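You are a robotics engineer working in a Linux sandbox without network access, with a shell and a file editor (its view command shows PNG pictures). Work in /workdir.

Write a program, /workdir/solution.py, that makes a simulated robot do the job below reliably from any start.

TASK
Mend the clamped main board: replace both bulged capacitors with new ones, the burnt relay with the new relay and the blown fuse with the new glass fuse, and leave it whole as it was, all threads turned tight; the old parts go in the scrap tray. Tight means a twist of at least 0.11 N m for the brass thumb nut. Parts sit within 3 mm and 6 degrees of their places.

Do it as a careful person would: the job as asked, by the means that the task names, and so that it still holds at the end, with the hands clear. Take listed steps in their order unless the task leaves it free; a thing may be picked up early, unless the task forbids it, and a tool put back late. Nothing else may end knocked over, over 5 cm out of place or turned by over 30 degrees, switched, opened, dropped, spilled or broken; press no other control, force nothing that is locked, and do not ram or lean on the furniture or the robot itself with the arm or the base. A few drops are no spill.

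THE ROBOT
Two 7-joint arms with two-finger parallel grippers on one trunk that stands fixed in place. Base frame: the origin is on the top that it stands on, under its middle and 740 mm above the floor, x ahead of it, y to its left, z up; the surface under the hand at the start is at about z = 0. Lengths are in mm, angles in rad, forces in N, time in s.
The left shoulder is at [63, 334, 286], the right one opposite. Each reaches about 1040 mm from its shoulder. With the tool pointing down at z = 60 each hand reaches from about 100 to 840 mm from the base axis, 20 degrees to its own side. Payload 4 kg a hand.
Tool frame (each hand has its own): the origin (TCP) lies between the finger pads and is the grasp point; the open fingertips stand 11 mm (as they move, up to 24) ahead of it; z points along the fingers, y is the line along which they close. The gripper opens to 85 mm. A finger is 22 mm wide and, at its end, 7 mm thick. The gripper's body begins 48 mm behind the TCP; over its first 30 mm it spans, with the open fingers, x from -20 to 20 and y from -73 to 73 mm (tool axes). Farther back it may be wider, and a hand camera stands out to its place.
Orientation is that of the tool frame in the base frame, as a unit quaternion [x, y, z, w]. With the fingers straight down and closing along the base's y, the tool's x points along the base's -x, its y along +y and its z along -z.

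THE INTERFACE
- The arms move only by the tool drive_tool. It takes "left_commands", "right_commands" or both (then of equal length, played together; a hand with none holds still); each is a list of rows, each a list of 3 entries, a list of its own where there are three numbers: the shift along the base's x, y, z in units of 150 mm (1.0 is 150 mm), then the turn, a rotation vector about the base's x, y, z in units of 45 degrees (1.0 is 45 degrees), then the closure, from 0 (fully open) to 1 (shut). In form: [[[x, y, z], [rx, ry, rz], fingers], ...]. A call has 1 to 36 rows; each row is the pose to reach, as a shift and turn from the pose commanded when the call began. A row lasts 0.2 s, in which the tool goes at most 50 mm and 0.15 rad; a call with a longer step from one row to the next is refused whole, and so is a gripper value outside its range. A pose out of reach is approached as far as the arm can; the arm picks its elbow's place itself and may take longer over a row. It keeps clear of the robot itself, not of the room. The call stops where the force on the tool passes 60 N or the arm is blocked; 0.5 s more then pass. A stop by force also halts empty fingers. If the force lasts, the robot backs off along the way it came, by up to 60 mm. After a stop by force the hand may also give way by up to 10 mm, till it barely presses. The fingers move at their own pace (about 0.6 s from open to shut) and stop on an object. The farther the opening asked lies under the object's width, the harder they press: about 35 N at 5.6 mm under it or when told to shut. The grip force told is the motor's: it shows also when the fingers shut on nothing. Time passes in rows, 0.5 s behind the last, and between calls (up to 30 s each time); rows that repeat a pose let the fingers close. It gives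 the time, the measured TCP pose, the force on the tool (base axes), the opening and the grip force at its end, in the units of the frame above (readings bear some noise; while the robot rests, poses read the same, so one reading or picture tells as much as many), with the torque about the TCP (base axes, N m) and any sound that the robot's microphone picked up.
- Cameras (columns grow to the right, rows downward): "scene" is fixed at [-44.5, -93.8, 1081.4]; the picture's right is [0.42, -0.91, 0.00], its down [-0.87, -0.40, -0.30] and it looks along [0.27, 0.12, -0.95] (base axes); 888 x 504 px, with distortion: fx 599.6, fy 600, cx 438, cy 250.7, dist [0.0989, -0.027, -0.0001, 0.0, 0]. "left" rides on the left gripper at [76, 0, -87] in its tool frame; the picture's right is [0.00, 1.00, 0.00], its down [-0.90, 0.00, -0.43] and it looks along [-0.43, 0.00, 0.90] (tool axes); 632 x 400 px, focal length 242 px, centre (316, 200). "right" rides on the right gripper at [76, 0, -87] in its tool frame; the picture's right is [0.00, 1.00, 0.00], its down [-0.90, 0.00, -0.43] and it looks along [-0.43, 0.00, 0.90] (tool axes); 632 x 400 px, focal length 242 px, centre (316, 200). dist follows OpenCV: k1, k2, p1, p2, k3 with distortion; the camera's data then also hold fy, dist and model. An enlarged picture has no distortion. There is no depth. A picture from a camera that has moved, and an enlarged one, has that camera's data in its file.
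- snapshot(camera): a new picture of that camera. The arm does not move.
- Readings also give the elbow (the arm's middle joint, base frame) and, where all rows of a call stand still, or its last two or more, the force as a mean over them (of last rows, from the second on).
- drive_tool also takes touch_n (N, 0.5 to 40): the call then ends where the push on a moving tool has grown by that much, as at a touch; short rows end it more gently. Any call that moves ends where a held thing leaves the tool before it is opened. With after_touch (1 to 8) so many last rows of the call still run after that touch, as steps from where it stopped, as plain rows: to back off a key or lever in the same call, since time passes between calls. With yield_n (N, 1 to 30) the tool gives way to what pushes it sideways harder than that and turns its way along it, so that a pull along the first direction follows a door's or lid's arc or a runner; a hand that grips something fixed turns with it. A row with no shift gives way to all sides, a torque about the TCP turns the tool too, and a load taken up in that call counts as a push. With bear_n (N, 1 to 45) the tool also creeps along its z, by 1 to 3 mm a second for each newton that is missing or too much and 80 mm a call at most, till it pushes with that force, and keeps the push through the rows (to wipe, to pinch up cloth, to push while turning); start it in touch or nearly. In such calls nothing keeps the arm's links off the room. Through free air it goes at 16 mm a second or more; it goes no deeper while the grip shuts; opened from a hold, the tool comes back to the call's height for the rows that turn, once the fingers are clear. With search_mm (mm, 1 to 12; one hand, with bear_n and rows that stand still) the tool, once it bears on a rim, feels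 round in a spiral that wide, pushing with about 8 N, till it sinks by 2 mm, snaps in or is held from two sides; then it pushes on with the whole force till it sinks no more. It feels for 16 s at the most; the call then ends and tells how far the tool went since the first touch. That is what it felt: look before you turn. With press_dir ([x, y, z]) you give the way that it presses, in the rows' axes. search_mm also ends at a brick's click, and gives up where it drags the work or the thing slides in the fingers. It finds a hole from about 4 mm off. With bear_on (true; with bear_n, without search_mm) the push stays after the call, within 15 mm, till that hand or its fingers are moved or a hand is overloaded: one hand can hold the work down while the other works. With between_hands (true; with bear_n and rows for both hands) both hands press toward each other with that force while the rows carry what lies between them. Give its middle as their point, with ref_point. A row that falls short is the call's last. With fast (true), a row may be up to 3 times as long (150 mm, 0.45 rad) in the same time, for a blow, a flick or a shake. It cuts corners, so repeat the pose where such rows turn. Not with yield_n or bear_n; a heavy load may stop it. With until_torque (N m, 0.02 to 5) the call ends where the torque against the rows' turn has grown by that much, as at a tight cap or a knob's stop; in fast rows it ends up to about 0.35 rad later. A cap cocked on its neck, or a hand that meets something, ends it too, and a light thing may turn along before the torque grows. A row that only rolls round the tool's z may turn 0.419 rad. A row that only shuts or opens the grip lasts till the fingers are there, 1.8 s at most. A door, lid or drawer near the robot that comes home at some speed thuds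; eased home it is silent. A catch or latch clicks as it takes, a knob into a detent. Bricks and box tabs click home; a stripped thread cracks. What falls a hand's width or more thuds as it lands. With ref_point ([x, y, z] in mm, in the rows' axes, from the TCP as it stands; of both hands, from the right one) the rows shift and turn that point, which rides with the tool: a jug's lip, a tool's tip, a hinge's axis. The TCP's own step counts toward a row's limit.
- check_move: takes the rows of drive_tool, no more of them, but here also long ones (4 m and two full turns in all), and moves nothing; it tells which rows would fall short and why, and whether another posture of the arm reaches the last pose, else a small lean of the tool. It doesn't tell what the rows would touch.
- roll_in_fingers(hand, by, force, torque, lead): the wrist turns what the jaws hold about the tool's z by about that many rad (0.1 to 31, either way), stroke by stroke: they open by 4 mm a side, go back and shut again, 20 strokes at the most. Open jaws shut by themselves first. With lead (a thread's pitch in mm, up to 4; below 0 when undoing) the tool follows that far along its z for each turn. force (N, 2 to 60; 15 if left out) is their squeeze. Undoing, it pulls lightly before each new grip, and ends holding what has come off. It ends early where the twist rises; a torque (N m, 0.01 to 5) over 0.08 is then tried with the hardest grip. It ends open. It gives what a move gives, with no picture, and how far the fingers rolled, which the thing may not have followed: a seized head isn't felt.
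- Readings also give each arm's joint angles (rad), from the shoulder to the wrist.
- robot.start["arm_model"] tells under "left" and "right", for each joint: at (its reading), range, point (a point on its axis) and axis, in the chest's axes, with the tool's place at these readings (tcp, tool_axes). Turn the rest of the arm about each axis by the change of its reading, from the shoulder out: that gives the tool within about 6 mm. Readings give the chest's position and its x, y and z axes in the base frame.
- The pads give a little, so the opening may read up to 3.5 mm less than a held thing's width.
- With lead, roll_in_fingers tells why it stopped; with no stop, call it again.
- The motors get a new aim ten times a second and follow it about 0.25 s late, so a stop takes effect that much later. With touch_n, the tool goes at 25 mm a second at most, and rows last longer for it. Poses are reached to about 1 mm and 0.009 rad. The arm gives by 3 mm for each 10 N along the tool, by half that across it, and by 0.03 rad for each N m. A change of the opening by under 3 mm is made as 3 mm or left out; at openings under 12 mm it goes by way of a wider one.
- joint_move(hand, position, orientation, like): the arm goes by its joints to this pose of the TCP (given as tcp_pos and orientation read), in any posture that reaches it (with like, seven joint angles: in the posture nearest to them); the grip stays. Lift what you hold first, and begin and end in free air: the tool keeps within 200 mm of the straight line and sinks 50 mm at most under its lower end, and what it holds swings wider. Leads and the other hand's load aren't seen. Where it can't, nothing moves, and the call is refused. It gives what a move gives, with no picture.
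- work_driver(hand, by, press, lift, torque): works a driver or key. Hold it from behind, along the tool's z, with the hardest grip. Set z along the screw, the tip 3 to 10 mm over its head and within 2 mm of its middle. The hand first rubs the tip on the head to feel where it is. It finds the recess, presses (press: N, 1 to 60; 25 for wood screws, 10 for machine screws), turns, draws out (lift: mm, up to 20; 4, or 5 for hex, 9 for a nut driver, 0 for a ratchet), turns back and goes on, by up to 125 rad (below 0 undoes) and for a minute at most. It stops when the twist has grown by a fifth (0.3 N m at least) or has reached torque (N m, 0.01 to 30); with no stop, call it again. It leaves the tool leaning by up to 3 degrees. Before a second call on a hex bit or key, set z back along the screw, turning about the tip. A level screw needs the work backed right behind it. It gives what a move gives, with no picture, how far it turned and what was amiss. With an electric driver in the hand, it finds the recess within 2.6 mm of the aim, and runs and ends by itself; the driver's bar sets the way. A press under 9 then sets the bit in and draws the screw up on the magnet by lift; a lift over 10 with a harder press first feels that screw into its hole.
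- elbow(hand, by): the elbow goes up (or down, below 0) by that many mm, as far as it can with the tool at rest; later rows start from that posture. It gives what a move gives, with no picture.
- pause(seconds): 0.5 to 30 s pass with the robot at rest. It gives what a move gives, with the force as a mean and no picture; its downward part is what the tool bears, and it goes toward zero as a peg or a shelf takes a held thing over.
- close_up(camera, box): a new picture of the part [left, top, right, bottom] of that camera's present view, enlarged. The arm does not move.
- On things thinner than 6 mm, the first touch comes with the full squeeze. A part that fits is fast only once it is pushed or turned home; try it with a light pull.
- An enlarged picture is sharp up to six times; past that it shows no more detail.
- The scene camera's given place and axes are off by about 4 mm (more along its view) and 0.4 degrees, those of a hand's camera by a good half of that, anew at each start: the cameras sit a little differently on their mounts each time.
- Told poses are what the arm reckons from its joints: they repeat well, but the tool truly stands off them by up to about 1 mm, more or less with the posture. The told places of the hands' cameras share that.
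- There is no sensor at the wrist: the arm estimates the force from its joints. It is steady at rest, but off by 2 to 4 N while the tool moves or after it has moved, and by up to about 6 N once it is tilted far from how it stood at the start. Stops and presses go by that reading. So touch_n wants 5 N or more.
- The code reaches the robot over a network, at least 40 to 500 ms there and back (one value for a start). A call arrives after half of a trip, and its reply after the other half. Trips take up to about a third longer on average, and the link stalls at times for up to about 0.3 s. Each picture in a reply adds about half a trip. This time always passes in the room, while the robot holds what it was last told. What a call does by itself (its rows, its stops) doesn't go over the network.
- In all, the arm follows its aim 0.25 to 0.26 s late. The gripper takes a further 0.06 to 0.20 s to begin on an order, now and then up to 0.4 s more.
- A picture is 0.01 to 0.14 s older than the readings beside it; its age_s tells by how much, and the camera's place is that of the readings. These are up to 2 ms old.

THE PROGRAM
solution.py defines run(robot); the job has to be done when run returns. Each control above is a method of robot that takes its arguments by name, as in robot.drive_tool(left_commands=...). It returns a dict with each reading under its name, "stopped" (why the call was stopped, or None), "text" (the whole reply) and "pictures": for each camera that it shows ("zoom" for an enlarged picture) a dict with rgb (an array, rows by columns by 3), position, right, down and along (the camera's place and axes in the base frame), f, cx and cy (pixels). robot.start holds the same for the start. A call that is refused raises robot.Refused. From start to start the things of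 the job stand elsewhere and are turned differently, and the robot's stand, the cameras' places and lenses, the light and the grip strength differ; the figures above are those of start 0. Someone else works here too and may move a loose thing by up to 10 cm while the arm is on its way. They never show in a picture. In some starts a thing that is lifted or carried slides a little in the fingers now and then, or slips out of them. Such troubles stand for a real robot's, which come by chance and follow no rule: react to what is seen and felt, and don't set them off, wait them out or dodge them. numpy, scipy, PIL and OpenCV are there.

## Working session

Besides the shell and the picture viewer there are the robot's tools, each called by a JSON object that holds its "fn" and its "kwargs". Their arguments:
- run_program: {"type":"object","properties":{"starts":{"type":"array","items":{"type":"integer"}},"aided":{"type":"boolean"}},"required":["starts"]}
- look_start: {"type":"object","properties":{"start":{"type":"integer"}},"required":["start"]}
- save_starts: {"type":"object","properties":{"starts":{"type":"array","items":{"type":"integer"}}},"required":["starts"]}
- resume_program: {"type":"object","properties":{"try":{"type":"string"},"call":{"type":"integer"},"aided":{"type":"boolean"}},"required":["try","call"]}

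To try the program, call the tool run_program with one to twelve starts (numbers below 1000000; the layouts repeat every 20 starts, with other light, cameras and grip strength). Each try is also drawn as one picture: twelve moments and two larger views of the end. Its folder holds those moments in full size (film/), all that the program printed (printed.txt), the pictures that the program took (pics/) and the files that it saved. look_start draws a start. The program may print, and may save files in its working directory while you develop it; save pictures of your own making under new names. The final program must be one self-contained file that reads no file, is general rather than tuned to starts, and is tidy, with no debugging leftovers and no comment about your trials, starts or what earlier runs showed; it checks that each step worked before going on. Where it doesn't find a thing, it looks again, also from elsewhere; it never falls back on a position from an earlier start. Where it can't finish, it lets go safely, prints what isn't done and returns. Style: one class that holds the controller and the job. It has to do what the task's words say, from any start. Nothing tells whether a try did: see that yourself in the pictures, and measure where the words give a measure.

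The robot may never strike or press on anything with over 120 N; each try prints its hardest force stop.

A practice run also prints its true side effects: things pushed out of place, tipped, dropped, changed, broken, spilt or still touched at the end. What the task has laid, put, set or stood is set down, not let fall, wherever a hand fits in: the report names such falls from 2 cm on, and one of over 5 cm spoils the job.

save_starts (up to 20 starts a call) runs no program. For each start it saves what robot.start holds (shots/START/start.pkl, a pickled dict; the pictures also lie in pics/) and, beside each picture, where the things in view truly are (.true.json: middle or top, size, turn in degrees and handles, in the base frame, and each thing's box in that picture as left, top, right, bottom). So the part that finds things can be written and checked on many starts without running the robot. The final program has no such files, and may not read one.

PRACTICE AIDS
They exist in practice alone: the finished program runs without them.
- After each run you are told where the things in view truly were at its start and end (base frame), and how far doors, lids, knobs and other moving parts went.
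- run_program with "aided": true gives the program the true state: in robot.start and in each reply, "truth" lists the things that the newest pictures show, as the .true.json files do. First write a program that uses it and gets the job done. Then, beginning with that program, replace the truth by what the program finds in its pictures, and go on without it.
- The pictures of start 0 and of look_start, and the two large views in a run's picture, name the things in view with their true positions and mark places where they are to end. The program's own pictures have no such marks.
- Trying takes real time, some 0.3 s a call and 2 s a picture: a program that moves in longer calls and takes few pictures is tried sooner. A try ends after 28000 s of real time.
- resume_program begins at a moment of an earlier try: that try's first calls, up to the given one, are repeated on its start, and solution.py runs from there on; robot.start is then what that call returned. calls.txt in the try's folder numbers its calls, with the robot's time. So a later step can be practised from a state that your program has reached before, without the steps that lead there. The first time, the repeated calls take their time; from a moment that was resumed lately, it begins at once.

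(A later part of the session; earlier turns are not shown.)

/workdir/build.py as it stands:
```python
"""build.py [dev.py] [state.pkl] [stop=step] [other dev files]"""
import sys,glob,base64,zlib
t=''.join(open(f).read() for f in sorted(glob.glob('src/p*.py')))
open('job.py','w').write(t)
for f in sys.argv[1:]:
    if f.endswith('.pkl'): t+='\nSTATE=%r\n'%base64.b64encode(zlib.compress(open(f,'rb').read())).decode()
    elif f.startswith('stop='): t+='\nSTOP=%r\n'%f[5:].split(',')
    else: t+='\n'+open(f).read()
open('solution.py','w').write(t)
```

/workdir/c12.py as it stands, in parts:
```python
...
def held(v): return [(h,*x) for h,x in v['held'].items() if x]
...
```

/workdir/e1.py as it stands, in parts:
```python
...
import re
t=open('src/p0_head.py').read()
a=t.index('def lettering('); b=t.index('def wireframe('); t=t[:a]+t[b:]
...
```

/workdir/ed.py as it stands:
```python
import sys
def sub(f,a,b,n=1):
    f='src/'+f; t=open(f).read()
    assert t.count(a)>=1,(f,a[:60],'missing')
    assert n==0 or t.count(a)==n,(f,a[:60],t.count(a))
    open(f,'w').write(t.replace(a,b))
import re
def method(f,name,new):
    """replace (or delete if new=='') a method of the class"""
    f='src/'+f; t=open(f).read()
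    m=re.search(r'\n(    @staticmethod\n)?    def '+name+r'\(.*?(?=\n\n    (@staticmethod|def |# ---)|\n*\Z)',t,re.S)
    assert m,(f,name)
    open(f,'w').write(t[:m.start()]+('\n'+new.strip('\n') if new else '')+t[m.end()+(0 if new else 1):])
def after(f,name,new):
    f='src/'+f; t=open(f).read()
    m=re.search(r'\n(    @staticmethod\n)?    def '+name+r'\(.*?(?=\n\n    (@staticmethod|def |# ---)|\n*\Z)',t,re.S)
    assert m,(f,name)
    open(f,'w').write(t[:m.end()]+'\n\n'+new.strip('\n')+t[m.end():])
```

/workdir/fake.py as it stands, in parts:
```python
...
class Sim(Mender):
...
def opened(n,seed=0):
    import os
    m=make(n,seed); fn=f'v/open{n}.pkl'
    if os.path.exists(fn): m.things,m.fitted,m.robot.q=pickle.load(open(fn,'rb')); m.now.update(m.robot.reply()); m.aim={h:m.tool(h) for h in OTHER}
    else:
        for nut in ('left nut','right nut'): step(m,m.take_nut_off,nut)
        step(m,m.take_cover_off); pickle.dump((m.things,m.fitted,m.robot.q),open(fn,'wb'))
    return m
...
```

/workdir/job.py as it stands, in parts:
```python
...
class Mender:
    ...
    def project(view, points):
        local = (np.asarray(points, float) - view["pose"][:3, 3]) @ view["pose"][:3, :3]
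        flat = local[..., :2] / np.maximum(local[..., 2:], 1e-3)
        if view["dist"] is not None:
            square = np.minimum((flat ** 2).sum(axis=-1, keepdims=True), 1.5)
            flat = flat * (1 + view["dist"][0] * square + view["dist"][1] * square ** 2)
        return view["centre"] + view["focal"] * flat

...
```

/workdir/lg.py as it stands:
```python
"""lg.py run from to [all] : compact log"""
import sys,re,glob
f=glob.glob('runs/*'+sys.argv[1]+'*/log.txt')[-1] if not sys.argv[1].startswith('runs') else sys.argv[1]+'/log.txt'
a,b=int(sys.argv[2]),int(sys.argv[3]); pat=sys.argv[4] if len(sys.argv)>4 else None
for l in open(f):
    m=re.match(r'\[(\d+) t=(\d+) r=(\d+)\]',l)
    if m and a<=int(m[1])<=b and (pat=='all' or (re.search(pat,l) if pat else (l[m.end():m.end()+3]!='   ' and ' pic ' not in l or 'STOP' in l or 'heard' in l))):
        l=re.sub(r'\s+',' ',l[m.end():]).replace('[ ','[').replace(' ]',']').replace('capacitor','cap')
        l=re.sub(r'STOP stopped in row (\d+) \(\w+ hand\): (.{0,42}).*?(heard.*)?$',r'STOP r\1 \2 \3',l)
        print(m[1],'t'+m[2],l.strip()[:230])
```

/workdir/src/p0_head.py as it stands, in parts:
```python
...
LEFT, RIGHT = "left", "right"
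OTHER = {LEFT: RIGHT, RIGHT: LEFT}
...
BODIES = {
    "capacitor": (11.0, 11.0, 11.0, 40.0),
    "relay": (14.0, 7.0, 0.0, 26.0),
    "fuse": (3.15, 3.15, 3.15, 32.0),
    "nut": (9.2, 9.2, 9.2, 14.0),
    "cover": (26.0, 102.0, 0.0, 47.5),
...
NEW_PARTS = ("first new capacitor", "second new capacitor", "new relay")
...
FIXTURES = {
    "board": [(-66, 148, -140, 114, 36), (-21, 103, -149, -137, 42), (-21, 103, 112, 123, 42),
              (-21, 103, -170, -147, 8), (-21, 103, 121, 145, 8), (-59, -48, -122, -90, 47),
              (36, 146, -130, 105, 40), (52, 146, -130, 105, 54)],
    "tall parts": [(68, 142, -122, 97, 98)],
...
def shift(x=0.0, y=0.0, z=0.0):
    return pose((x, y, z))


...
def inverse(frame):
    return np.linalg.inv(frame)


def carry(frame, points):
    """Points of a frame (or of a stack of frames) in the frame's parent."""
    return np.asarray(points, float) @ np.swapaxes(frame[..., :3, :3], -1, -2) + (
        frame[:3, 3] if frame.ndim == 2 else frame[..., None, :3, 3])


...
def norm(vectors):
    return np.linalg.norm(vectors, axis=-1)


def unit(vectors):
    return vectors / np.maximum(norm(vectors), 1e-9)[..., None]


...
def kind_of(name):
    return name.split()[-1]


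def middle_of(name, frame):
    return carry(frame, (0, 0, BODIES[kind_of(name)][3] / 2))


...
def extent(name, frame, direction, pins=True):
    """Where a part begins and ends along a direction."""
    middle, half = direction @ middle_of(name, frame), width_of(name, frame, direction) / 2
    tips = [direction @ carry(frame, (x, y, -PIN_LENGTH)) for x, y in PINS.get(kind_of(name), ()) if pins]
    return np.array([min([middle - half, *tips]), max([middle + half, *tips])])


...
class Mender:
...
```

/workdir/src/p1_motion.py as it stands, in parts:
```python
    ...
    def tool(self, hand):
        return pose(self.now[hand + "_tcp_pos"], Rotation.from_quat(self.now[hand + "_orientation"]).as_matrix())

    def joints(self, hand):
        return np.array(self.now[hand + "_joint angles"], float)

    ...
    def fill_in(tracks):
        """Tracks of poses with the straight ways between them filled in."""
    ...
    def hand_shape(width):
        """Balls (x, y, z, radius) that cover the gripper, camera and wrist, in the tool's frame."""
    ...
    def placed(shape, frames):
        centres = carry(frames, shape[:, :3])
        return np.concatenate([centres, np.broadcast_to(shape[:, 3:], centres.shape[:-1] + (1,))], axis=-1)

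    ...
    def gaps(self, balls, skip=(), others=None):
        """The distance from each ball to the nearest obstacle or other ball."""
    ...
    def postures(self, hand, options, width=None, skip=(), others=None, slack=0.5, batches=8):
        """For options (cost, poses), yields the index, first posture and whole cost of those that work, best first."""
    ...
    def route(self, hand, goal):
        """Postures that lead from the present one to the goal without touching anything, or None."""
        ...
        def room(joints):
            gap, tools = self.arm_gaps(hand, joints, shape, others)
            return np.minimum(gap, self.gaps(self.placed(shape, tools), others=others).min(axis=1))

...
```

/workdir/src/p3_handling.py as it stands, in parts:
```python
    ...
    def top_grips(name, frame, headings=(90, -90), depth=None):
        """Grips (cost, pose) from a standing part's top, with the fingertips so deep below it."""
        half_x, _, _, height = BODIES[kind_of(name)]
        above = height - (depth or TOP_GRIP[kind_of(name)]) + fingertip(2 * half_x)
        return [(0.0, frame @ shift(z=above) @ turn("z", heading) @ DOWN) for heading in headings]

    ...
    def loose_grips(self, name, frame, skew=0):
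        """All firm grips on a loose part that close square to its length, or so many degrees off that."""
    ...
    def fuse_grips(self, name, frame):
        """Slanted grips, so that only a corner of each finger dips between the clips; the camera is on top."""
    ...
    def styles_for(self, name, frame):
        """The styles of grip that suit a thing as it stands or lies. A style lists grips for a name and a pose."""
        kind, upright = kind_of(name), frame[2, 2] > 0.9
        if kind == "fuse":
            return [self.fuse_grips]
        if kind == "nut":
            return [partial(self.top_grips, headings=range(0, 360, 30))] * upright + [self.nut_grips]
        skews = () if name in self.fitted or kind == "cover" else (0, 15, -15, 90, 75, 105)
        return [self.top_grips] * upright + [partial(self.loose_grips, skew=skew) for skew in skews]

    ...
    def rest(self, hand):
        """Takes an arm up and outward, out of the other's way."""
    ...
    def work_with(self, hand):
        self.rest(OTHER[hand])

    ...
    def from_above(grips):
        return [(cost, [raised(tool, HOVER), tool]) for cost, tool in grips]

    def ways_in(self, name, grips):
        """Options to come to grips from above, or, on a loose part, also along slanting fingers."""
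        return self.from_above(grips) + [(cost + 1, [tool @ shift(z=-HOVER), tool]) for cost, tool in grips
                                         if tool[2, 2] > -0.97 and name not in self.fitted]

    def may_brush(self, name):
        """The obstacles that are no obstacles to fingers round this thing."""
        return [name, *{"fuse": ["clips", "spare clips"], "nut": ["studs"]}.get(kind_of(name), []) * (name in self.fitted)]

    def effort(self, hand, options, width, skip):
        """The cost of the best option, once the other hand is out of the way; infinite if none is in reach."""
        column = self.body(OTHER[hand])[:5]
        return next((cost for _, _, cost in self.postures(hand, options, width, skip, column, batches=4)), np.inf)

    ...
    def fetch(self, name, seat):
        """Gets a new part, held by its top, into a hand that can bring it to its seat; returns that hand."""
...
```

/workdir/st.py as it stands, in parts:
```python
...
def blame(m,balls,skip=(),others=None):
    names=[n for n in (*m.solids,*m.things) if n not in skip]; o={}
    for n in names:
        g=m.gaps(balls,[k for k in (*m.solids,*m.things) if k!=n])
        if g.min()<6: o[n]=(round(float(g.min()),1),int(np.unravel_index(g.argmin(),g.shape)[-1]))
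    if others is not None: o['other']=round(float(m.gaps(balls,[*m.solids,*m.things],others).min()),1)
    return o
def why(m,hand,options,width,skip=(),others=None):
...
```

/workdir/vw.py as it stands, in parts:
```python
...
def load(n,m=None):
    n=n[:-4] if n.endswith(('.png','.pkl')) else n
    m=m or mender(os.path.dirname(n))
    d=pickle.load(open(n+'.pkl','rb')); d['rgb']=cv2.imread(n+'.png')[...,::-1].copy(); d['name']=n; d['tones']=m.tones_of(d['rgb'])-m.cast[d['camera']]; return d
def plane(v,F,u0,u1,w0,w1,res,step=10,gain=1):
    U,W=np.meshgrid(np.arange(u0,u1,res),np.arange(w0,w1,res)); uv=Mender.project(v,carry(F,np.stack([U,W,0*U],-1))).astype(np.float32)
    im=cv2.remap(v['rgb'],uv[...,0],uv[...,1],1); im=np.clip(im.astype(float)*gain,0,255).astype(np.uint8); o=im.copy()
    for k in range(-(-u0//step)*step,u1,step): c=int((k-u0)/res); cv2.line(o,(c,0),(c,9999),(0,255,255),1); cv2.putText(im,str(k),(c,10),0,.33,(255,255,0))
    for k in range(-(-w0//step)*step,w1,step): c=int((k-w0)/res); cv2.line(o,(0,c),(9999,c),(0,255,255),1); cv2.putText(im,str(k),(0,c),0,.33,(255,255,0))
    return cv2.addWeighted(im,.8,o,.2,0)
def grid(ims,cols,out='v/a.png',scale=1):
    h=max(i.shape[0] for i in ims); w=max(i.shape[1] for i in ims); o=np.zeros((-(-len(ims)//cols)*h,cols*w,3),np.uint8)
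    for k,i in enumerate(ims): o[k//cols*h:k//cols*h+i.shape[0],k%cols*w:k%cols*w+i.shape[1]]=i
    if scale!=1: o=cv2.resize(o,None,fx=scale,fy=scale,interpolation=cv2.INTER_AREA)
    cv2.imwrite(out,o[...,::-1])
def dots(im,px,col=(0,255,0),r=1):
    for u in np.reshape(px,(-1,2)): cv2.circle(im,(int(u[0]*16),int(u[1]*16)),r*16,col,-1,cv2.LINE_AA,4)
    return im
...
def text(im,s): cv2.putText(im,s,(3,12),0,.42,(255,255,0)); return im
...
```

```bash
cd /workdir && export OMP_NUM_THREADS=1 && python3 - <<'EOF'
from ed import *
sub('p3_handling.py','kind, upright = kind_of(name), frame[2, 2] > 0.9','kind, upright = kind_of(name), bool(frame[2, 2] > 0.9)')
EOF
python3 build.py; rm -f v/open*.pkl; (timeout 570 python3 fake.py 'range(0,20,2)' > o1.txt 2>&1 & timeout 570 python3 fake.py 'range(1,20,2)' > o2.txt 2>&1; wait); sort -n -s o1.txt o2.txt | cut -c1-200 | tail -70
```

```text
0 first  [-108. -301.] right Rg120 Lg0 58/12
0 second [  67. -343.] left  Rg90 Lg0 52/6
0 new re [ -43. -164.] burnt XXX FAIL(no hand can get at the new relay) FAIL(no hand can get at the new relay) 0/6
1 first  [-135. -161.] left  Rg90 Lg0 44/6
1 second [ 182. -208.] middl Rg90 Lg0 59/5
1 new re [  88. -193.] burnt Rg90 Lg0 73/14
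2 first  [-100. -242.] right Lg90 Rg0 77/8
2 second [ 128. -297.] left  Rg90 Lg0 67/6
2 new re [ -91. -138.] burnt Rg90 put [  80. -360.] Lg90 Rg0 87/9
3 first  [-130. -148.] right Rg90 Lg0 73/9
3 second [-117.  -86.] middl Rg105 Lg0 64/7
3 new re [  52. -338.] burnt Lg90 Rg0 59/6
4 first  [ -87. -288.] left  Lg90 Rg0 65/5
4 second [ -33. -329.] middl Lg70 put [ -40. -360.] Lg90 Rg0 89/12
4 new re [ 208. -296.] burnt Rg105 Lg0 60/3
5 first  [  70. -213.] middl Rg90 put [ -40. -360.] Lg90 Rg0 84/10
5 second [ 183. -310.] right Rg90 Lg0 52/4
5 new re [-130.    9.] burnt Rg90 Lg0 57/5
6 first  [   3. -184.] left  Rg70 put [-130. -180.] Rg90 Lg0 90/22
6 second [ 196. -168.] middl Rg90 Lg0 50/4
6 new re [  52. -183.] burnt Rg90 put [-130. -180.] Rg90 Lg0 92/26
7 first  [-126. -185.] left  Rg90 Lg0 53/11
7 second [ -97. -333.] right Rg120 Lg0 70/10
7 new re [-86. -67.] burnt Rg105 Lg0 52/6
8 first  [ -86. -108.] middl Rg90 put [-100. -180.] Rg90 Lg0 101/14
8 second [  85. -208.] right Rg90 put [ 260. -420.] Rg90 Lg0 85/7
8 new re [177. -97.] burnt Rg90 put [ 170. -180.] Rg90 Lg0 110/22
9 first  [ -69. -165.] right Lg90 Rg0 62/6
9 second [ 198. -294.] left  Rg90 Lg0 55/4
9 new re [-108.   -6.] burnt Rg90 put [290. 240.] Lg90 Rg0 106/12
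10 first  [-116. -132.] right Rg105 Lg0 57/6
10 second [  73. -317.] middl Rg90 Lg0 53/3
10 new re [172. -98.] burnt Rg90 put [  80. -360.] Rg90 Lg0 81/7
11 first  [-104. -325.] middl Lg90 Rg0 61/6
11 second [ -48. -316.] left  Lg90 put [ -40. -360.] Lg120 Rg0 90/13
11 new re [-135.  -68.] burnt Rg50 put [ -40. -330.] Lg90 Rg0 75/8
12 first  [-128. -148.] middl Rg120 Lg0 46/5
12 second [ -80. -225.] right Lg90 Rg0 58/6
12 new re [ -94. -316.] burnt Lg105 Rg0 68/12
13 first  [  52. -223.] right Rg90 Lg0 49/3
13 second [ 202. -277.] middl Rg90 Lg0 52/4
13 new re [ -47. -154.] burnt XXX FAIL(no hand can get at the new relay) FAIL(no hand can get at the new relay) 0/4
14 first  [-106. -274.] right Rg70 put [-130. -180.] Rg90 Lg0 83/13
14 second [176. -88.] left  Rg90 Lg0 50/3
14 new re [  35. -199.] burnt Rg90 put [-130. -120.] Rg90 Lg0 88/27
15 first  [-133.   -9.] left  XXX Rg90 put [ 290. -390.] Lg120 Rg0 FAIL(the right hand has no free way) FAIL(the right hand has no free way) 93/75
15 second [ 128. -334.] right Rg90 Lg0 70/26
15 new re [ -37. -323.] burnt Lg90 Rg0 63/8
16 first  [-140. -155.] middl Lg90 Rg0 54/4
16 second [  51. -165.] left  Rg105 Lg0 71/10
16 new re [ 207. -301.] burnt Rg70 put [ 230. -330.] Rg90 Lg0 106/20
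17 first  [-132.  -43.] left  Rg90 Lg0 59/3
17 second [ 185. -154.] right Rg90 Lg0 70/15
17 new re [   8. -303.] burnt Rg90 put [  20. -390.] Rg105 Lg0 86/32
18 first  [ -79. -128.] left  Rg90 put [-130. -180.] Rg90 Lg0 89/13
18 second [   5. -201.] right Rg90 put [-130. -180.] Rg90 Lg0 80/7
18 new re [-118.  -56.] burnt Rg90 Lg0 84/8
19 first  [-132.  -25.] left  Rg90 Lg0 57/6
19 second [ -84. -191.] middl Rg90 Lg0 73/22
19 new re [ -39. -347.] burnt Lg90 Rg0 66/7
```

```bash
cd /workdir && export OMP_NUM_THREADS=1 && cat > g5.py <<'EOF'
from fake import *
from st import blame,why
for n in range(20):
    m=opened(n); o=[]
    for h in OTHER: m.rest(h)
    for name in ('left capacitor','middle capacitor','right capacitor','burnt relay','blown fuse','new fuse'):
        F=m.things[name]; s=''
        for h in OTHER:
            if 'fuse' in name:
                G=m.fuse_grips(name,F); E=[m.effort(h,m.from_above(g),15,m.may_brush(name)) for g in (G[:10],G[10:])]
            else: E=[m.effort(h,m.from_above([g]),2*BODIES[kind_of(name)][0]+10,[name]) for g in m.top_grips(name,F)]
            s+=h[0].upper()+''.join('-' if e==np.inf else str(min(9,int(e))) for e in E)
        o.append(s)
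    print(n,m.board[:2,3],*o,flush=True)
m=opened(15)
for h in OTHER: m.rest(h)
for h in OTHER: why(m,h,m.from_above(m.top_grips('left capacitor',m.things['left capacitor'])),32,['left capacitor'])
EOF
timeout 570 python3 g5.py
```

```text
0 [240.  30.] L01R20 L01R10 L01R10 L01R10 L-2R3- L1-R1-
1 [290. 130.] L11R10 L11R10 L01R10 L01R10 L-3R41 L13R2-
2 [190.  80.] L23R20 L12R10 L11R10 L02R10 L-4R-- L1-R2-
3 [240.  80.] L12R20 L01R10 L02R10 L01R10 L-2R74 L1-R2-
4 [240.  30.] L01R10 L02R10 L02R10 L01R10 L-2R4- L1-R2-
5 [290.  30.] L01R10 L01R10 L01R10 L01R10 L-2R36 L1-R14
6 [290.  80.] L01R10 L01R10 L01R10 L01R10 L-2R22 L1-R1-
7 [290. 180.] L11R10 L11R10 L11R10 L11R10 L-3R-1 L22R1-
8 [240.  30.] L01R20 L02R10 L02R10 L01R20 L-2R3- L1-R1-
9 [190.  30.] L12R20 L01R10 L02R10 L02R10 L-4R7- L2-R1-
10 [240.  30.] L01R20 L02R10 L02R10 L01R10 L-2R3- L1-R1-
11 [240.  80.] L11R10 L11R10 L01R10 L01R10 L-3R74 L1-R2-
12 [190.  80.] L23R20 L12R10 L11R10 L02R10 L-4R-- L1-R2-
13 [240.  30.] L01R10 L02R10 L02R10 L01R10 L-2R4- L1-R2-
14 [290.  30.] L01R10 L01R10 L01R10 L01R10 L-3R36 L1-R26
15 [190. 130.] L--R10 L--R10 L12R10 L11R10 L-3R-3 L29R1-
16 [240.  30.] L01R20 L02R10 L02R10 L01R10 L-2R3- L1-R1-
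17 [290.  80.] L01R10 L01R10 L01R10 L01R10 L-3R22 L1-R1-
18 [290. 130.] L11R10 L11R10 L01R10 L01R10 L-3R41 L13R1-
19 [290.  80.] L01R10 L01R10 L01R10 L01R10 L-3R22 L1-R1-
left x[-0. -1.  0.] span 225-254 hand {'other': 40.0} ik 0
left x[-0.  1.  0.] span 225-254 hand {'other': 40.0} ik 0
right x[-0. -1.  0.] span 542-555 hand {'other': 40.0} ik 128 ok 87 gap 40 ease 0.16
right x[-0.  1.  0.] span 542-555 hand {'other': 29.1} ik 110 ok 67 gap 40 ease 0.16
```

```bash
cd /workdir && export OMP_NUM_THREADS=1 && cat > g6.py <<'EOF'
from fake import *
from st import blame,why
m=opened(15); Sim.verbose=True
m.things.pop('left capacitor'); m.fitted.discard('left capacitor')
name=NEW_PARTS[0]
print(m.things[name][:3,2], middle_of(name,m.things[name]))
h=m.fetch(name,m.seats['left capacitor']); m.work_with(h)
print(m.joints(LEFT),m.joints(RIGHT),m.tool(RIGHT)[:3,3])
opts=m.from_above([(0.0, m.seats['left capacitor'] @ inverse(m.held[h][1]))])
why(m,h,opts,32,['board'])
for i,(k,q,c) in enumerate(m.postures(h,opts,32,['board'])):
    t0=time.time(); print(q,c,m.route(h,q) is not None,time.time()-t0)
EOF
cat > g7.py <<'EOF'
from fake import *
from st import blame,why
for n in (0,13):
  m=opened(n); name='new relay'; F=m.things[name]
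  for sk in (0,15,-15,90,75,105):
    G=m.loose_grips(name,F,sk); op=np.ptp(extent(name,F,unit(G[0][1][:3,1]*(1,1,0))))+6
    O=m.ways_in(name,G); tr=m.fill_in(np.array([p for _,p in O])); room=m.gaps(m.placed(m.hand_shape(op),tr),[name]).min(axis=(1,2)); b=room.argmax()
    print(n,sk,len(G),round(op),room.max().round(1),O[b][0].round(1),blame(m,m.placed(m.hand_shape(op),tr[b]),[name]))
EOF
(timeout 570 python3 g6.py > o1.txt 2>&1 & python3 g7.py; wait); cat o1.txt
```

```text
0 0 46 34 -1.5 4.6 {'bench': (2.5, 0), 'board': (-1.5, 18), 'foam': (-1.3, 78)}
0 15 46 40 -3.2 4.8 {'bench': (3.4, 39), 'board': (-3.2, 14)}
0 -15 46 40 -0.2 4.8 {'bench': (3.4, 39), 'board': (-0.2, 5)}
0 90 48 38 -3.9 6.1 {'bench': (3.3, 0), 'board': (-3.9, 14)}
0 75 48 43 -9.9 8.1 {'bench': (3.6, 39), 'board': (-9.9, 14)}
0 105 48 43 -0.8 7.7 {'bench': (3.3, 4), 'board': (-0.8, 1)}
13 0 46 34 -4.8 1.9 {'bench': (2.7, 0), 'board': (-4.8, 56)}
13 15 46 40 -10.5 6.3 {'bench': (2.6, 0), 'board': (-10.5, 5), 'foam': (-1.6, 78), 'first new capacitor': (-3.6, 78)}
13 -15 46 40 -3.3 6.3 {'bench': (2.6, 0), 'board': (-3.3, 18), 'foam': (-1.6, 78)}
13 90 48 38 -2.7 6.1 {'bench': (3.3, 0), 'board': (-2.7, 43)}
13 75 48 43 -11.0 8.5 {'bench': (3.3, 4), 'board': (-11.0, 50), 'tall parts': (-10.0, 76)}
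13 105 48 43 -2.6 7.7 {'bench': (3.3, 4), 'board': (-2.6, 6)}
[0.72 0.69 0.  ] [ 57.16 121.08  11.  ]
     Rg90
     put [ 290. -390.]
     Lg105
     Rg0
[-0.45  0.1   0.    1.55  0.    1.49 -0.51] [ 1.33  0.89 -0.7   1.81  1.15  1.79  0.17] [230.32  35.98 181.13]
right x[-0.  1.  0.] span 542-555 hand {'other': 29.1} ik 97 ok 65 gap 40 ease 0.37
[ 1.08  0.73 -0.42  1.45  0.32  1.04 -0.  ] 0.502553591295007 True 0.0781259536743164
[ 0.91  0.82 -0.77  1.44  0.6   1.13 -0.21] 0.5832112815738764 True 0.05905270576477051
[ 0.87  0.85 -0.86  1.44  0.67  1.16 -0.26] 0.6271817331321087 True 0.0579376220703125
[ 0.83  0.89 -0.95  1.43  0.75  1.2  -0.31] 0.6870881940096263 True 0.07618570327758789
[ 0.78  0.97 -1.12  1.43  0.89  1.29 -0.4 ] 0.8157139422038422 True 0.07623100280761719
[ 0.76  1.01 -1.18  1.43  0.94  1.33 -0.43] 0.8789000315917705 True 0.07613492012023926
```

```bash
cd /workdir && export OMP_NUM_THREADS=1 && cat > g3.py <<'EOF'
from vw import *
c=[]
for x in glob.glob('runs/016_start3*/v*.pkl')+glob.glob('runs/01[1345]_start*/v*.pkl'):
    d=pickle.load(open(x,'rb'))
    if d['camera']=='scene' or d.get('board') is None or 'pose' not in d: continue
    T=carry(d['board'],[(-45,-135,15)]); u=Mender.project(d,T); e=d['pose'][:3,3]; w=e-T[0]
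    if (u>60).all() and (u<(570,340)).all() and w[0]<30 and w[1]<40: c.append((w[2]/norm(w)-d['focal'][0]/norm(w)*.03,x,w))
c.sort(key=lambda a:a[0]); print(len(c))
ims=[]; used=[]
for r,x,e in c:
    if any(norm(e-u)<40 for u in used): continue
    used.append(e); v=load(x); im=np.clip(v['rgb']*1.5,0,255).astype(np.uint8).copy()
    for b in [(-66,148,-140,114,33,36),(-21,103,-149,123,0,42),(-21,103,-170,-147,0,8)]:
      P=np.array([(x_,y,z) for x_ in b[:2] for y in b[2:4] for z in b[4:]])
      for i in range(8):
        for j in range(i):
            if (P[i]!=P[j]).sum()==1: dots(im,np.clip(Mender.project(v,carry(v['board'],np.linspace(P[i],P[j],int(norm(P[i]-P[j])/4)+2))),-999,999))
    ims.append(text(im,x[9:20]+str(e.round())))
    if len(ims)==4: break
grid(ims,2)
EOF
python3 g3.py
```

```text
21
```

View /workdir/v/a.png

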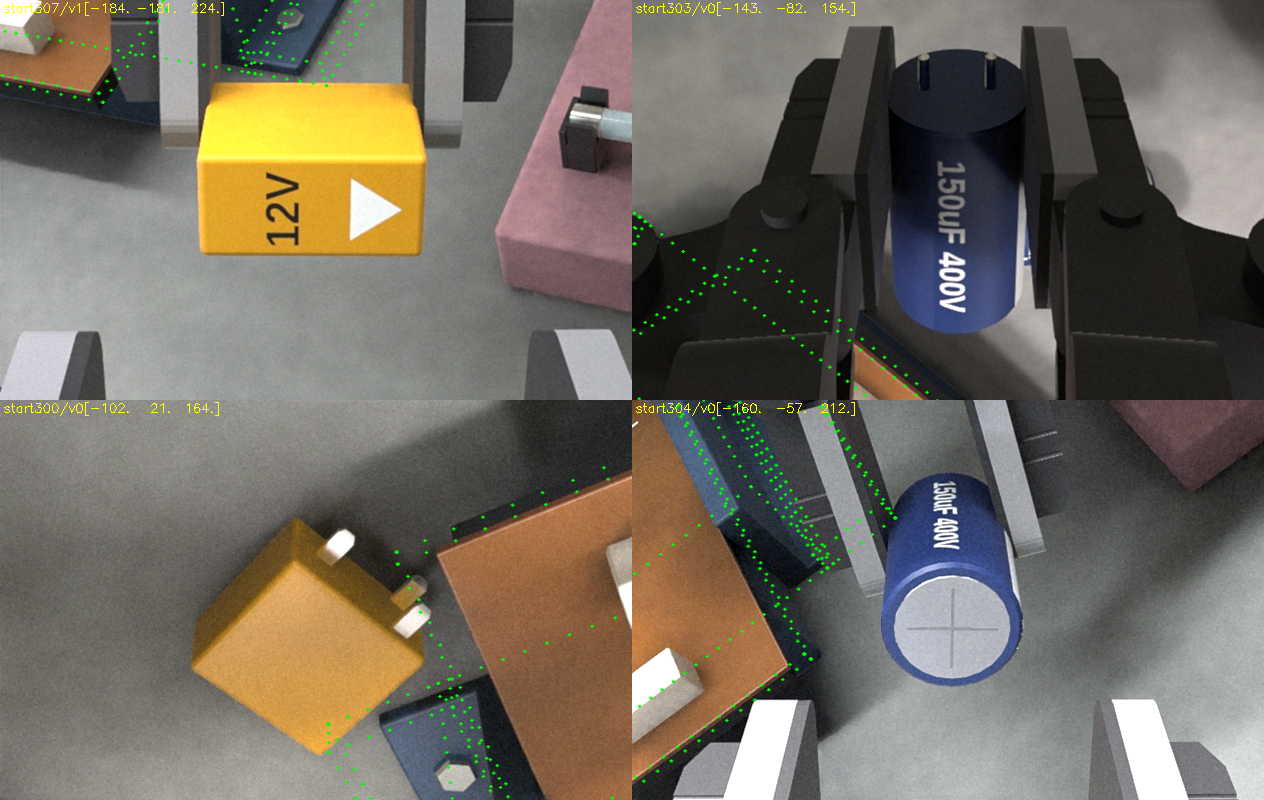

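```bash
cd /workdir && export OMP_NUM_THREADS=1 && cat > g3.py <<'EOF'
from vw import *
c=[]
for x in glob.glob('runs/016_start3*/v*.pkl'):
    d=pickle.load(open(x,'rb'))
    if d['camera']=='scene' or d.get('board') is None or 'pose' not in d or 'study' in x or any(d['held'].values()): continue
    T=carry(d['board'],[(-25,-150,15),(-50,-140,36),(0,-170,8)]); u=Mender.project(d,T); e=d['pose'][:3,3]; w=e-T[0]
    if (u>10).all() and (u<(620,390)).all(): c.append((-d['focal'][0]/norm(w),x,w))
c.sort(key=lambda a:a[0]); print(len(c))
ims=[]; used=[]
for r,x,e in c:
    if any(norm(e-u)<60 for u in used): continue
    used.append(e); v=load(x); print(x,e)
    for z in (6,36,42): ims.append(text(plane(v,v['board']@shift(z=z),-75,25,-185,-115,.25,10,1.8),'              z%d %s'%(z,e.round())))
    if len(ims)==12: break
grid(ims,3)
EOF
python3 g3.py
```

```text
184
runs/016_start306/v120_search_new_relay.pkl [ 67.89  40.91 150.5 ]
runs/016_start309/v053_search_set_up.pkl [ 62.19 -32.7  170.71]
runs/016_start306/v029_search_set_up.pkl [128.54 -51.62 164.61]
runs/016_start300/v179_search_new_relay.pkl [ 92.08   5.73 221.08]
```

View /workdir/v/a.png

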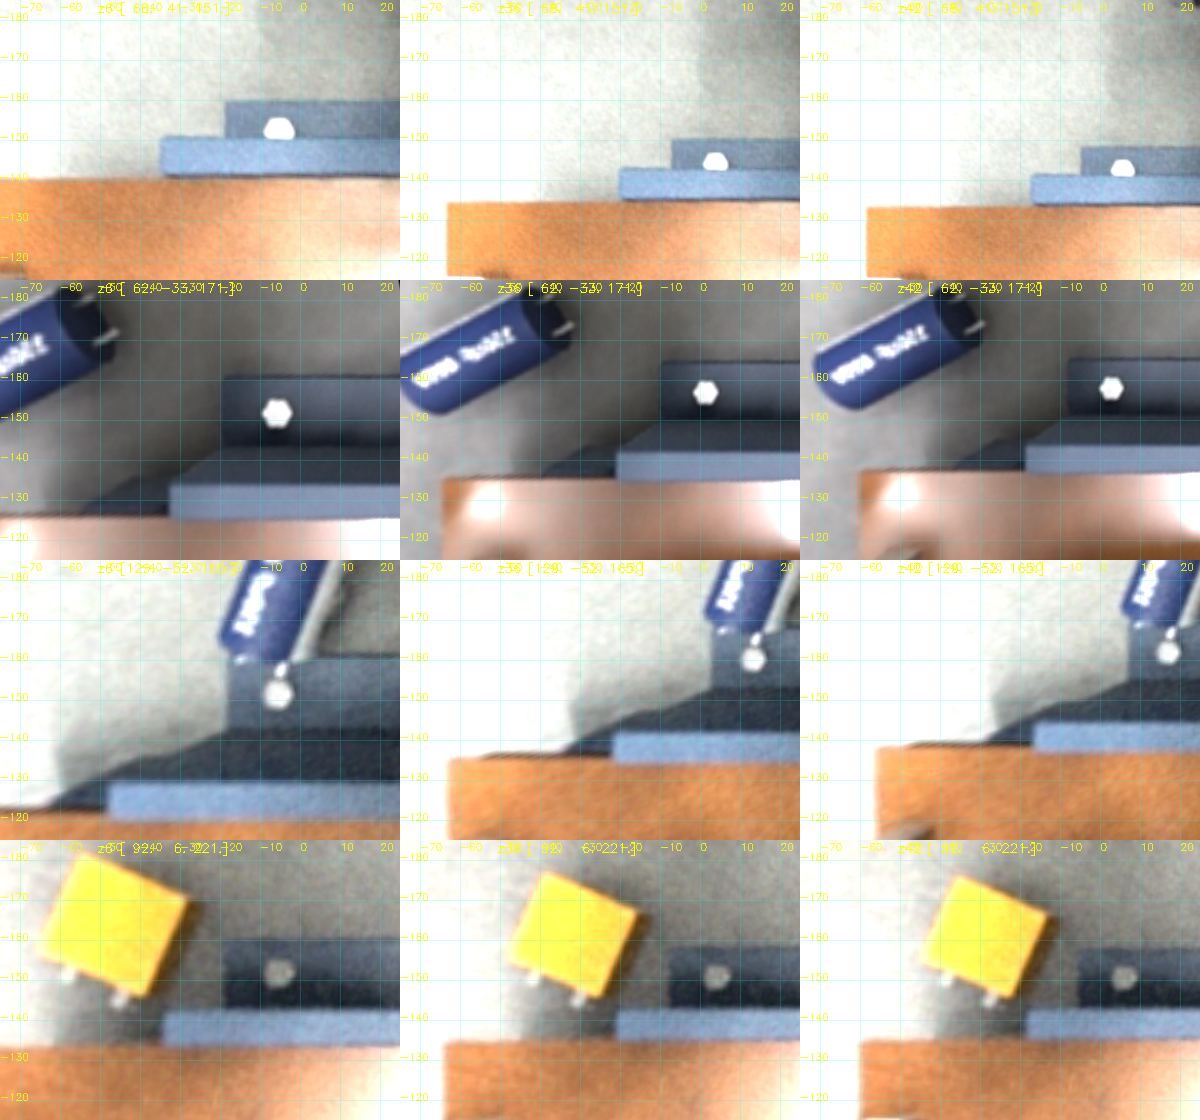

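```bash
cd /workdir && export OMP_NUM_THREADS=1 && cat > g3.py <<'EOF'
from vw import *
ims=[]
for T0,box in (((110,-145,15),(70,170,-175,-105)),((-30,125,15),(-75,25,85,155)),((120,120,15),(70,170,85,155))):
  c=[]
  for x in glob.glob('runs/016_start3*/v*.pkl'):
    d=pickle.load(open(x,'rb'))
    if d['camera']=='scene' or d.get('board') is None or 'pose' not in d or 'study' in x or any(d['held'].values()): continue
    T=carry(d['board'],np.array(T0)+[(0,0,0),(30,0,0),(-30,0,0)]); u=Mender.project(d,T); e=d['pose'][:3,3]; w=e-T[0]
    if (u>10).all() and (u<(620,300)).all() and w[1]*T0[1]>0: c.append((-d['focal'][0]/norm(w)*(w[2]/norm(w))**4,x,w))
  c.sort(key=lambda a:a[0]); print(len(c))
  if c:
    r,x,e=c[0]; v=load(x)
    for z in (6,36): ims.append(text(plane(v,v['board']@shift(z=z),*box,.25,10,1.8),'              z%d %s'%(z,e.round())))
grid(ims,2)
EOF
python3 g3.py
```

```text
53
99
111
```

View /workdir/v/a.png

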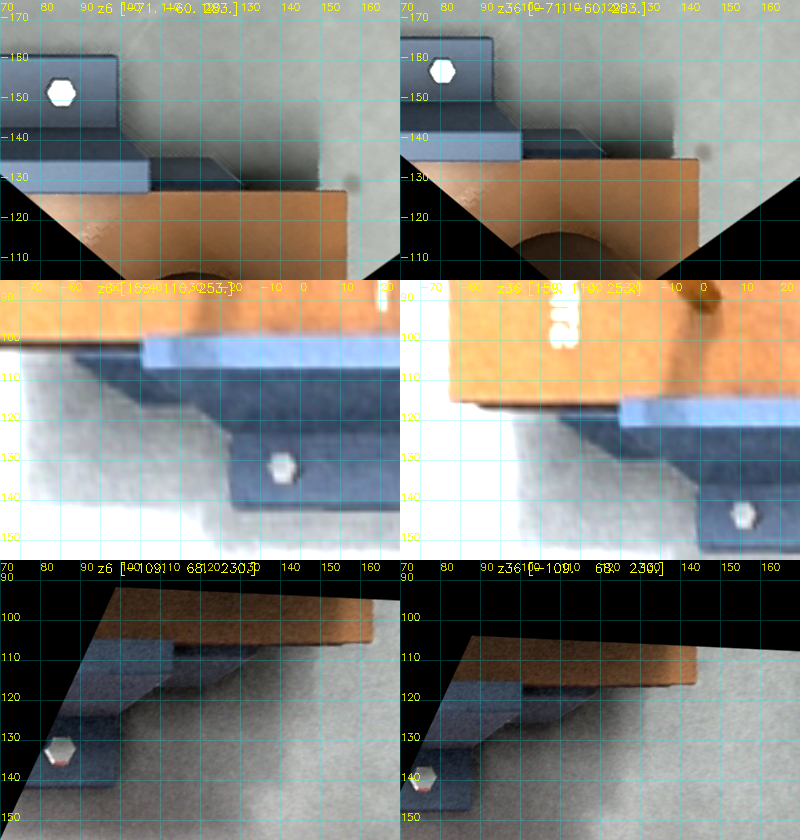

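```bash
cd /workdir && export OMP_NUM_THREADS=1 && python3 - <<'EOF'
from ed import *
sub('p0_head.py','''    "board": [(-66, 148, -140, 114, 36), (-21, 103, -149, -137, 42), (-21, 103, 112, 123, 42),
              (-21, 103, -170, -147, 8), (-21, 103, 121, 145, 8), (-59, -48, -122, -90, 47),
              (36, 146, -130, 105, 40), (52, 146, -130, 105, 54)],''','''    "board": [(-64, 145, -136, 117, 36), (-20, 100, -144, -135, 40), (-20, 100, 116, 125, 40),
              (-20, 100, -162, 143, 7), (-11, -3, -156, 137, 10), (81, 89, -156, 137, 10), (-59, -48, -122, -90, 47),
              (36, 143, -130, 105, 40), (52, 143, -130, 105, 54)],''')
EOF
python3 build.py; (timeout 570 python3 fake.py '[15,0]' 0 -f > o1.txt 2>&1 & python3 g7.py; timeout 500 python3 fake.py '[13,2,9]' 0 -f ; wait); cat o1.txt | cut -c1-200
```

```text
0 0 46 34 2.6 2.4 {'bench': (3.3, 39), 'board': (2.6, 18)}
0 15 46 40 0.2 4.8 {'bench': (3.4, 39), 'board': (0.2, 18)}
0 -15 46 40 3.4 4.8 {'bench': (3.4, 39), 'board': (4.8, 5)}
0 90 48 38 -0.2 6.1 {'bench': (3.3, 0), 'board': (-0.2, 56)}
0 75 48 43 -5.9 8.1 {'bench': (3.6, 39), 'board': (-5.9, 14)}
0 105 48 43 3.2 7.7 {'bench': (3.3, 4), 'board': (3.2, 1)}
13 0 46 34 -2.7 4.0 {'bench': (2.5, 0), 'board': (-2.7, 18), 'foam': (-1.3, 78)}
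13 15 46 40 -6.5 6.3 {'bench': (2.6, 0), 'board': (-6.5, 5), 'foam': (-1.6, 78), 'first new capacitor': (-3.6, 78)}
13 -15 46 40 -1.5 5.5 {'bench': (2.7, 4), 'board': (-1.5, 48), 'foam': (2.2, 76)}
13 90 48 38 1.3 6.1 {'bench': (3.3, 0), 'board': (1.3, 43)}
13 75 48 43 -7.3 7.7 {'bench': (3.3, 0), 'board': (-7.3, 43)}
13 105 48 43 1.2 7.7 {'bench': (3.3, 0), 'board': (1.2, 43)}
13 scrap right Lg0 28/2
13 first  [  52. -223.] right Rg90 Lg0 50/5
13 scrap middl Lg0 27/2
13 second [ 202. -277.] middl Rg90 Lg0 57/7
13 scrap burnt Lg0 20/3
13 new re [ -47. -154.] burnt Lg90 put [-100. -180.] Lg90 Rg0 77/12
13 scrap blown Lg45 32/2
13 new fu [ -46. -260.] blown Lg135 36/1
2 scrap right Lg0 29/2
2 first  [-100. -242.] right Lg90 Rg0 51/4
2 scrap left  Lg0 26/2
2 second [ 128. -297.] left  Rg90 Lg0 63/3
2 scrap burnt Lg0 29/2
2 new re [ -91. -138.] burnt Lg105 Rg0 60/3
2 scrap blown Lg45 37/2
2 new fu [ -46. -260.] blown Lg135 39/1
9 scrap right Lg0 29/2
9 first  [ -69. -165.] right Lg90 Rg0 55/4
9 scrap left  Lg0 36/2
9 second [ 198. -294.] left  Rg90 Lg0 63/5
9 scrap burnt Lg0 28/3
9 new re [-108.   -6.] burnt Rg90 put [ 170. -180.] Rg90 Lg0 85/9
9 scrap blown Lg45 28/3
9 new fu [ -46. -260.] blown Lg135 38/2
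15 scrap left  Rg0 24/5
15 first  [-133.   -9.] left  Rg90 put [ 290. -360.] Lg90 Rg0 96/13
15 scrap right Lg0 27/2
15 second [ 128. -334.] right Rg90 Lg0 52/3
15 scrap burnt Lg0 30/2
15 new re [ -37. -323.] burnt Lg90 Rg0 47/4
15 scrap blown Lg45 33/2
15 new fu [ -46. -260.] blown Lg128 36/2
0 scrap right Lg0 29/2
0 first  [-108. -301.] right Rg120 Lg0 70/14
0 scrap left  Lg0 20/1
0 second [  67. -343.] left  Rg90 Lg0 52/4
0 scrap burnt Lg0 20/2
0 new re [ -43. -164.] burnt Lg90 put [-100. -180.] Rg105 Lg0 99/27
0 scrap blown Lg45 22/3
0 new fu [ -46. -260.] blown Lg135 37/1
```

```bash
cd /workdir && python3 lg.py 016_start301 715 773 all | grep -v " pic " | cut -c1-260 | head -44; tail -5 runs/016_start301/printed.txt; tail -3 runs/016_start301/calls.txt
```

```text
715 t1386 d r 1 set_fingers/reach_for [289.8 129.6 139.] F [1.1 1. -1.3] Tz -0.02 op 29.9
716 t1388 j r 0 approach/reach_for [357.2 100.3 216.9] F [0.6 1. -1.3] Tz 0.11 op 29.9
717 t1390 j r 0 approach/reach_for [159. 192.5 81.9] F [1.9 1.1 -0.4] Tz 0.3 op 29.9
718 t1390 glance left nut True [-0.63 -0.4 0.06] [0.25 -0.07 1.1] 0.74
719 t1392 d r 1 reach_for/take [158.2 191.4 81.8] F [0.6 1. -2.1] Tz 0.25 op 29.9
720 t1393 d r 2 reach_for/take [158.2 192. 51.4] F [0.5 0.3 -1.1] Tz 0.24 op 29.9
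721 t1394 d r 5 reach_for/take [158.1 192.1 27.] F [2. 0.7 -0.9] Tz 0.19 op 29.9
722 t1396 d r 1 set_fingers/close_on [158.2 192.1 27.2] F [2. 0.8 -1.] Tz 0.21 op 18.9
723 t1397 d r 4 take/pick_up [158.2 192.3 40.6] F [0.7 1.4 -2.7] Tz 0.15 op 18.9
724 t1398 d r 2 take/pick_up [158.2 192.2 82.8] F [1. 1.4 -2.2] Tz 0.14 op 18.9
725 t1398 hold left nut mid [0.62 -0.69 19.48] d [0.51 -0.69 0.53] [-0.04 -0.54 -0.21] 0.64
726 t1408 j r 0 approach/over_stud [244.5 67.5 161.6] F [-0.9 2.4 -3.1] Tz 0.39 op 18.9
727 t1411 j r 0 approach/over_stud [288.9 219.8 146.3] F [0.4 0.7 -2.3] Tz 0.17 op 18.9
728 t1411 hold left nut mid [0.42 0.69 19.51] d [-0.2 1.38 0.03] [0.2 2.16 0.18] 0.61
729 t1413 d r 2 start_thread/put_nut_on [289.1 219.2 118.7] F [1.1 1.9 -2.4] Tz 0.2 op 18.9
730 t1415 d r 7 start_thread/put_nut_on [288.6 218.7 115.] F [0.2 -0.7 2.1] Tz 0.24 op 18.9
731 t1420 d r 23 spin/start_thread [289.7 217.9 114.5] F [0.6 -0.8 2.2] Tz 0.23 op 18.9
732 t1422 d r 4 comes_away/start_thread [289.6 217.9 114.6] F [2. 0.2 -12.4] Tz 0.23 op 18.9
733 t1423 d r 1 comes_away/start_thread [289.6 217.9 114.5] F [0.1 -3.2 -5.4] Tz 0.24 op 18.9
734 t1424 d r 1 set_fingers/put_nut_on [289.7 218.2 115.] F [1.8 1.3 -2.] Tz 0.28 op 27.6
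735 t1425 d r 2 put_nut_on [289.6 218.8 144.6] F [0.3 0.9 -2.2] Tz 0.11 op 27.6
736 t1427 d r 1 set_fingers/get_round_nut [289.5 218.8 144.4] F [0.3 1.1 -2.3] Tz 0.11 op 30.4
737 t1430 j r 0 approach/over_stud [289.5 219.7 184.5] F [0.7 2. -1.5] Tz 0.23 op 30.4
738 t1446 j r 0 approach/over_stud [289.1 219.9 184.] F [1.5 0.9 -1.7] Tz 0.24 op 30.4
739 t1447 j r 0 approach/over_stud [289.5 219.8 144.] F [0.9 0.2 -1.6] Tz 0.36 op 30.4
740 t1449 d r 7 get_round_nut/put_nut_on [289.1 219.4 113.9] F [1.3 1.4 -3.1] Tz 0.2 op 30.4
741 t1514 r r 0 put_nut_on [289.8 219. 112.4] F [2.3 0.5 -1.6] Tz 0.21 op 28.3 fingers rolled: 17.977 strokes: 6
742 t1594 r r 0 put_nut_on [289.9 219. 110.7] F [0.5 1.7 -2.2] Tz 0.3 op 28.3 STOP the twist at the wrist rose to the torque asked for fingers rolled: 15.324 strokes: 7
743 t1595 d r 3 put_nut_on [290. 219. 165.7] F [2. 1.8 -2.5] Tz 0.1 op 31.3
743 t1595 STEP put_nut_on right nut
744 t1596 d r 1 set_fingers/reach_for [289.9 219. 165.2] F [2.2 1.8 -2.3] Tz 0.09 op 31.3
745 t1601 j r 0 approach/reach_for [398.2 -229.5 122.1] F [1.5 2.1 -1.8] Tz 0.15 op 31.3
746 t1602 j r 0 approach/reach_for [398.6 -229.2 81.8] F [1.3 0.8 -0.8] Tz 0.14 op 31.3
747 t1602 glance right nut True [-0.03 -0.46 0.15] [-0.1 0.04 -0.82] 0.73
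748 t1604 d r 1 reach_for/take [398.7 -228.9 82.3] F [1. 0.7 -1.9] Tz 0.08 op 31.3
749 t1605 d r 2 reach_for/take [398.5 -229.6 51.2] F [0.4 1.5 -1.8] Tz 0.22 op 31.3
750 t1607 d r 5 reach_for/take [398.1 -229.8 27.1] F [0.8 1.7 -1.5] Tz 0.28 op 31.3
751 t1608 d r 1 set_fingers/close_on [398.1 -229.7 27.1] F [0.9 1.7 -1.6] Tz 0.28 op 18.4
752 t1610 d r 4 take/pick_up [398.6 -229.1 40.4] F [1. 2. -2.4] Tz 0.31 op 18.4
753 t1611 d r 2 take/pick_up [397.9 -228.8 82.7] F [1. 1.1 -2.7] Tz 0.19 op 18.4
754 t1611 hold right nut mid [0.63 0.08 19.37] d [0.44 0.08 0.44] [0.02 -0.95 0.07] 0.68
755 t1622 j r 0 approach/over_stud [289.7 41.3 146.] F [1. 1.6 -1.9] Tz 0.2 op 18.4
756 t1622 hold right nut mid [2.33 0.87 18.92] d [1.71 0.79 -0.45] [0.28 -1.11 -0.04] 0.6
757 t1624 d r 2 start_thread/put_nut_on [292.8 41.2 117.7] F [1.2 1.4 -0.9] Tz 0.26 op 18.4
Trouble: the first new capacitor does not go into its socket.
Trouble: the first new capacitor does not go into its socket.
calls 774 t 1815.8 real 2726
772 1811.0 s roll_in_fingers
773 1812.3 s drive_tool
774 1815.8 s joint_move
```

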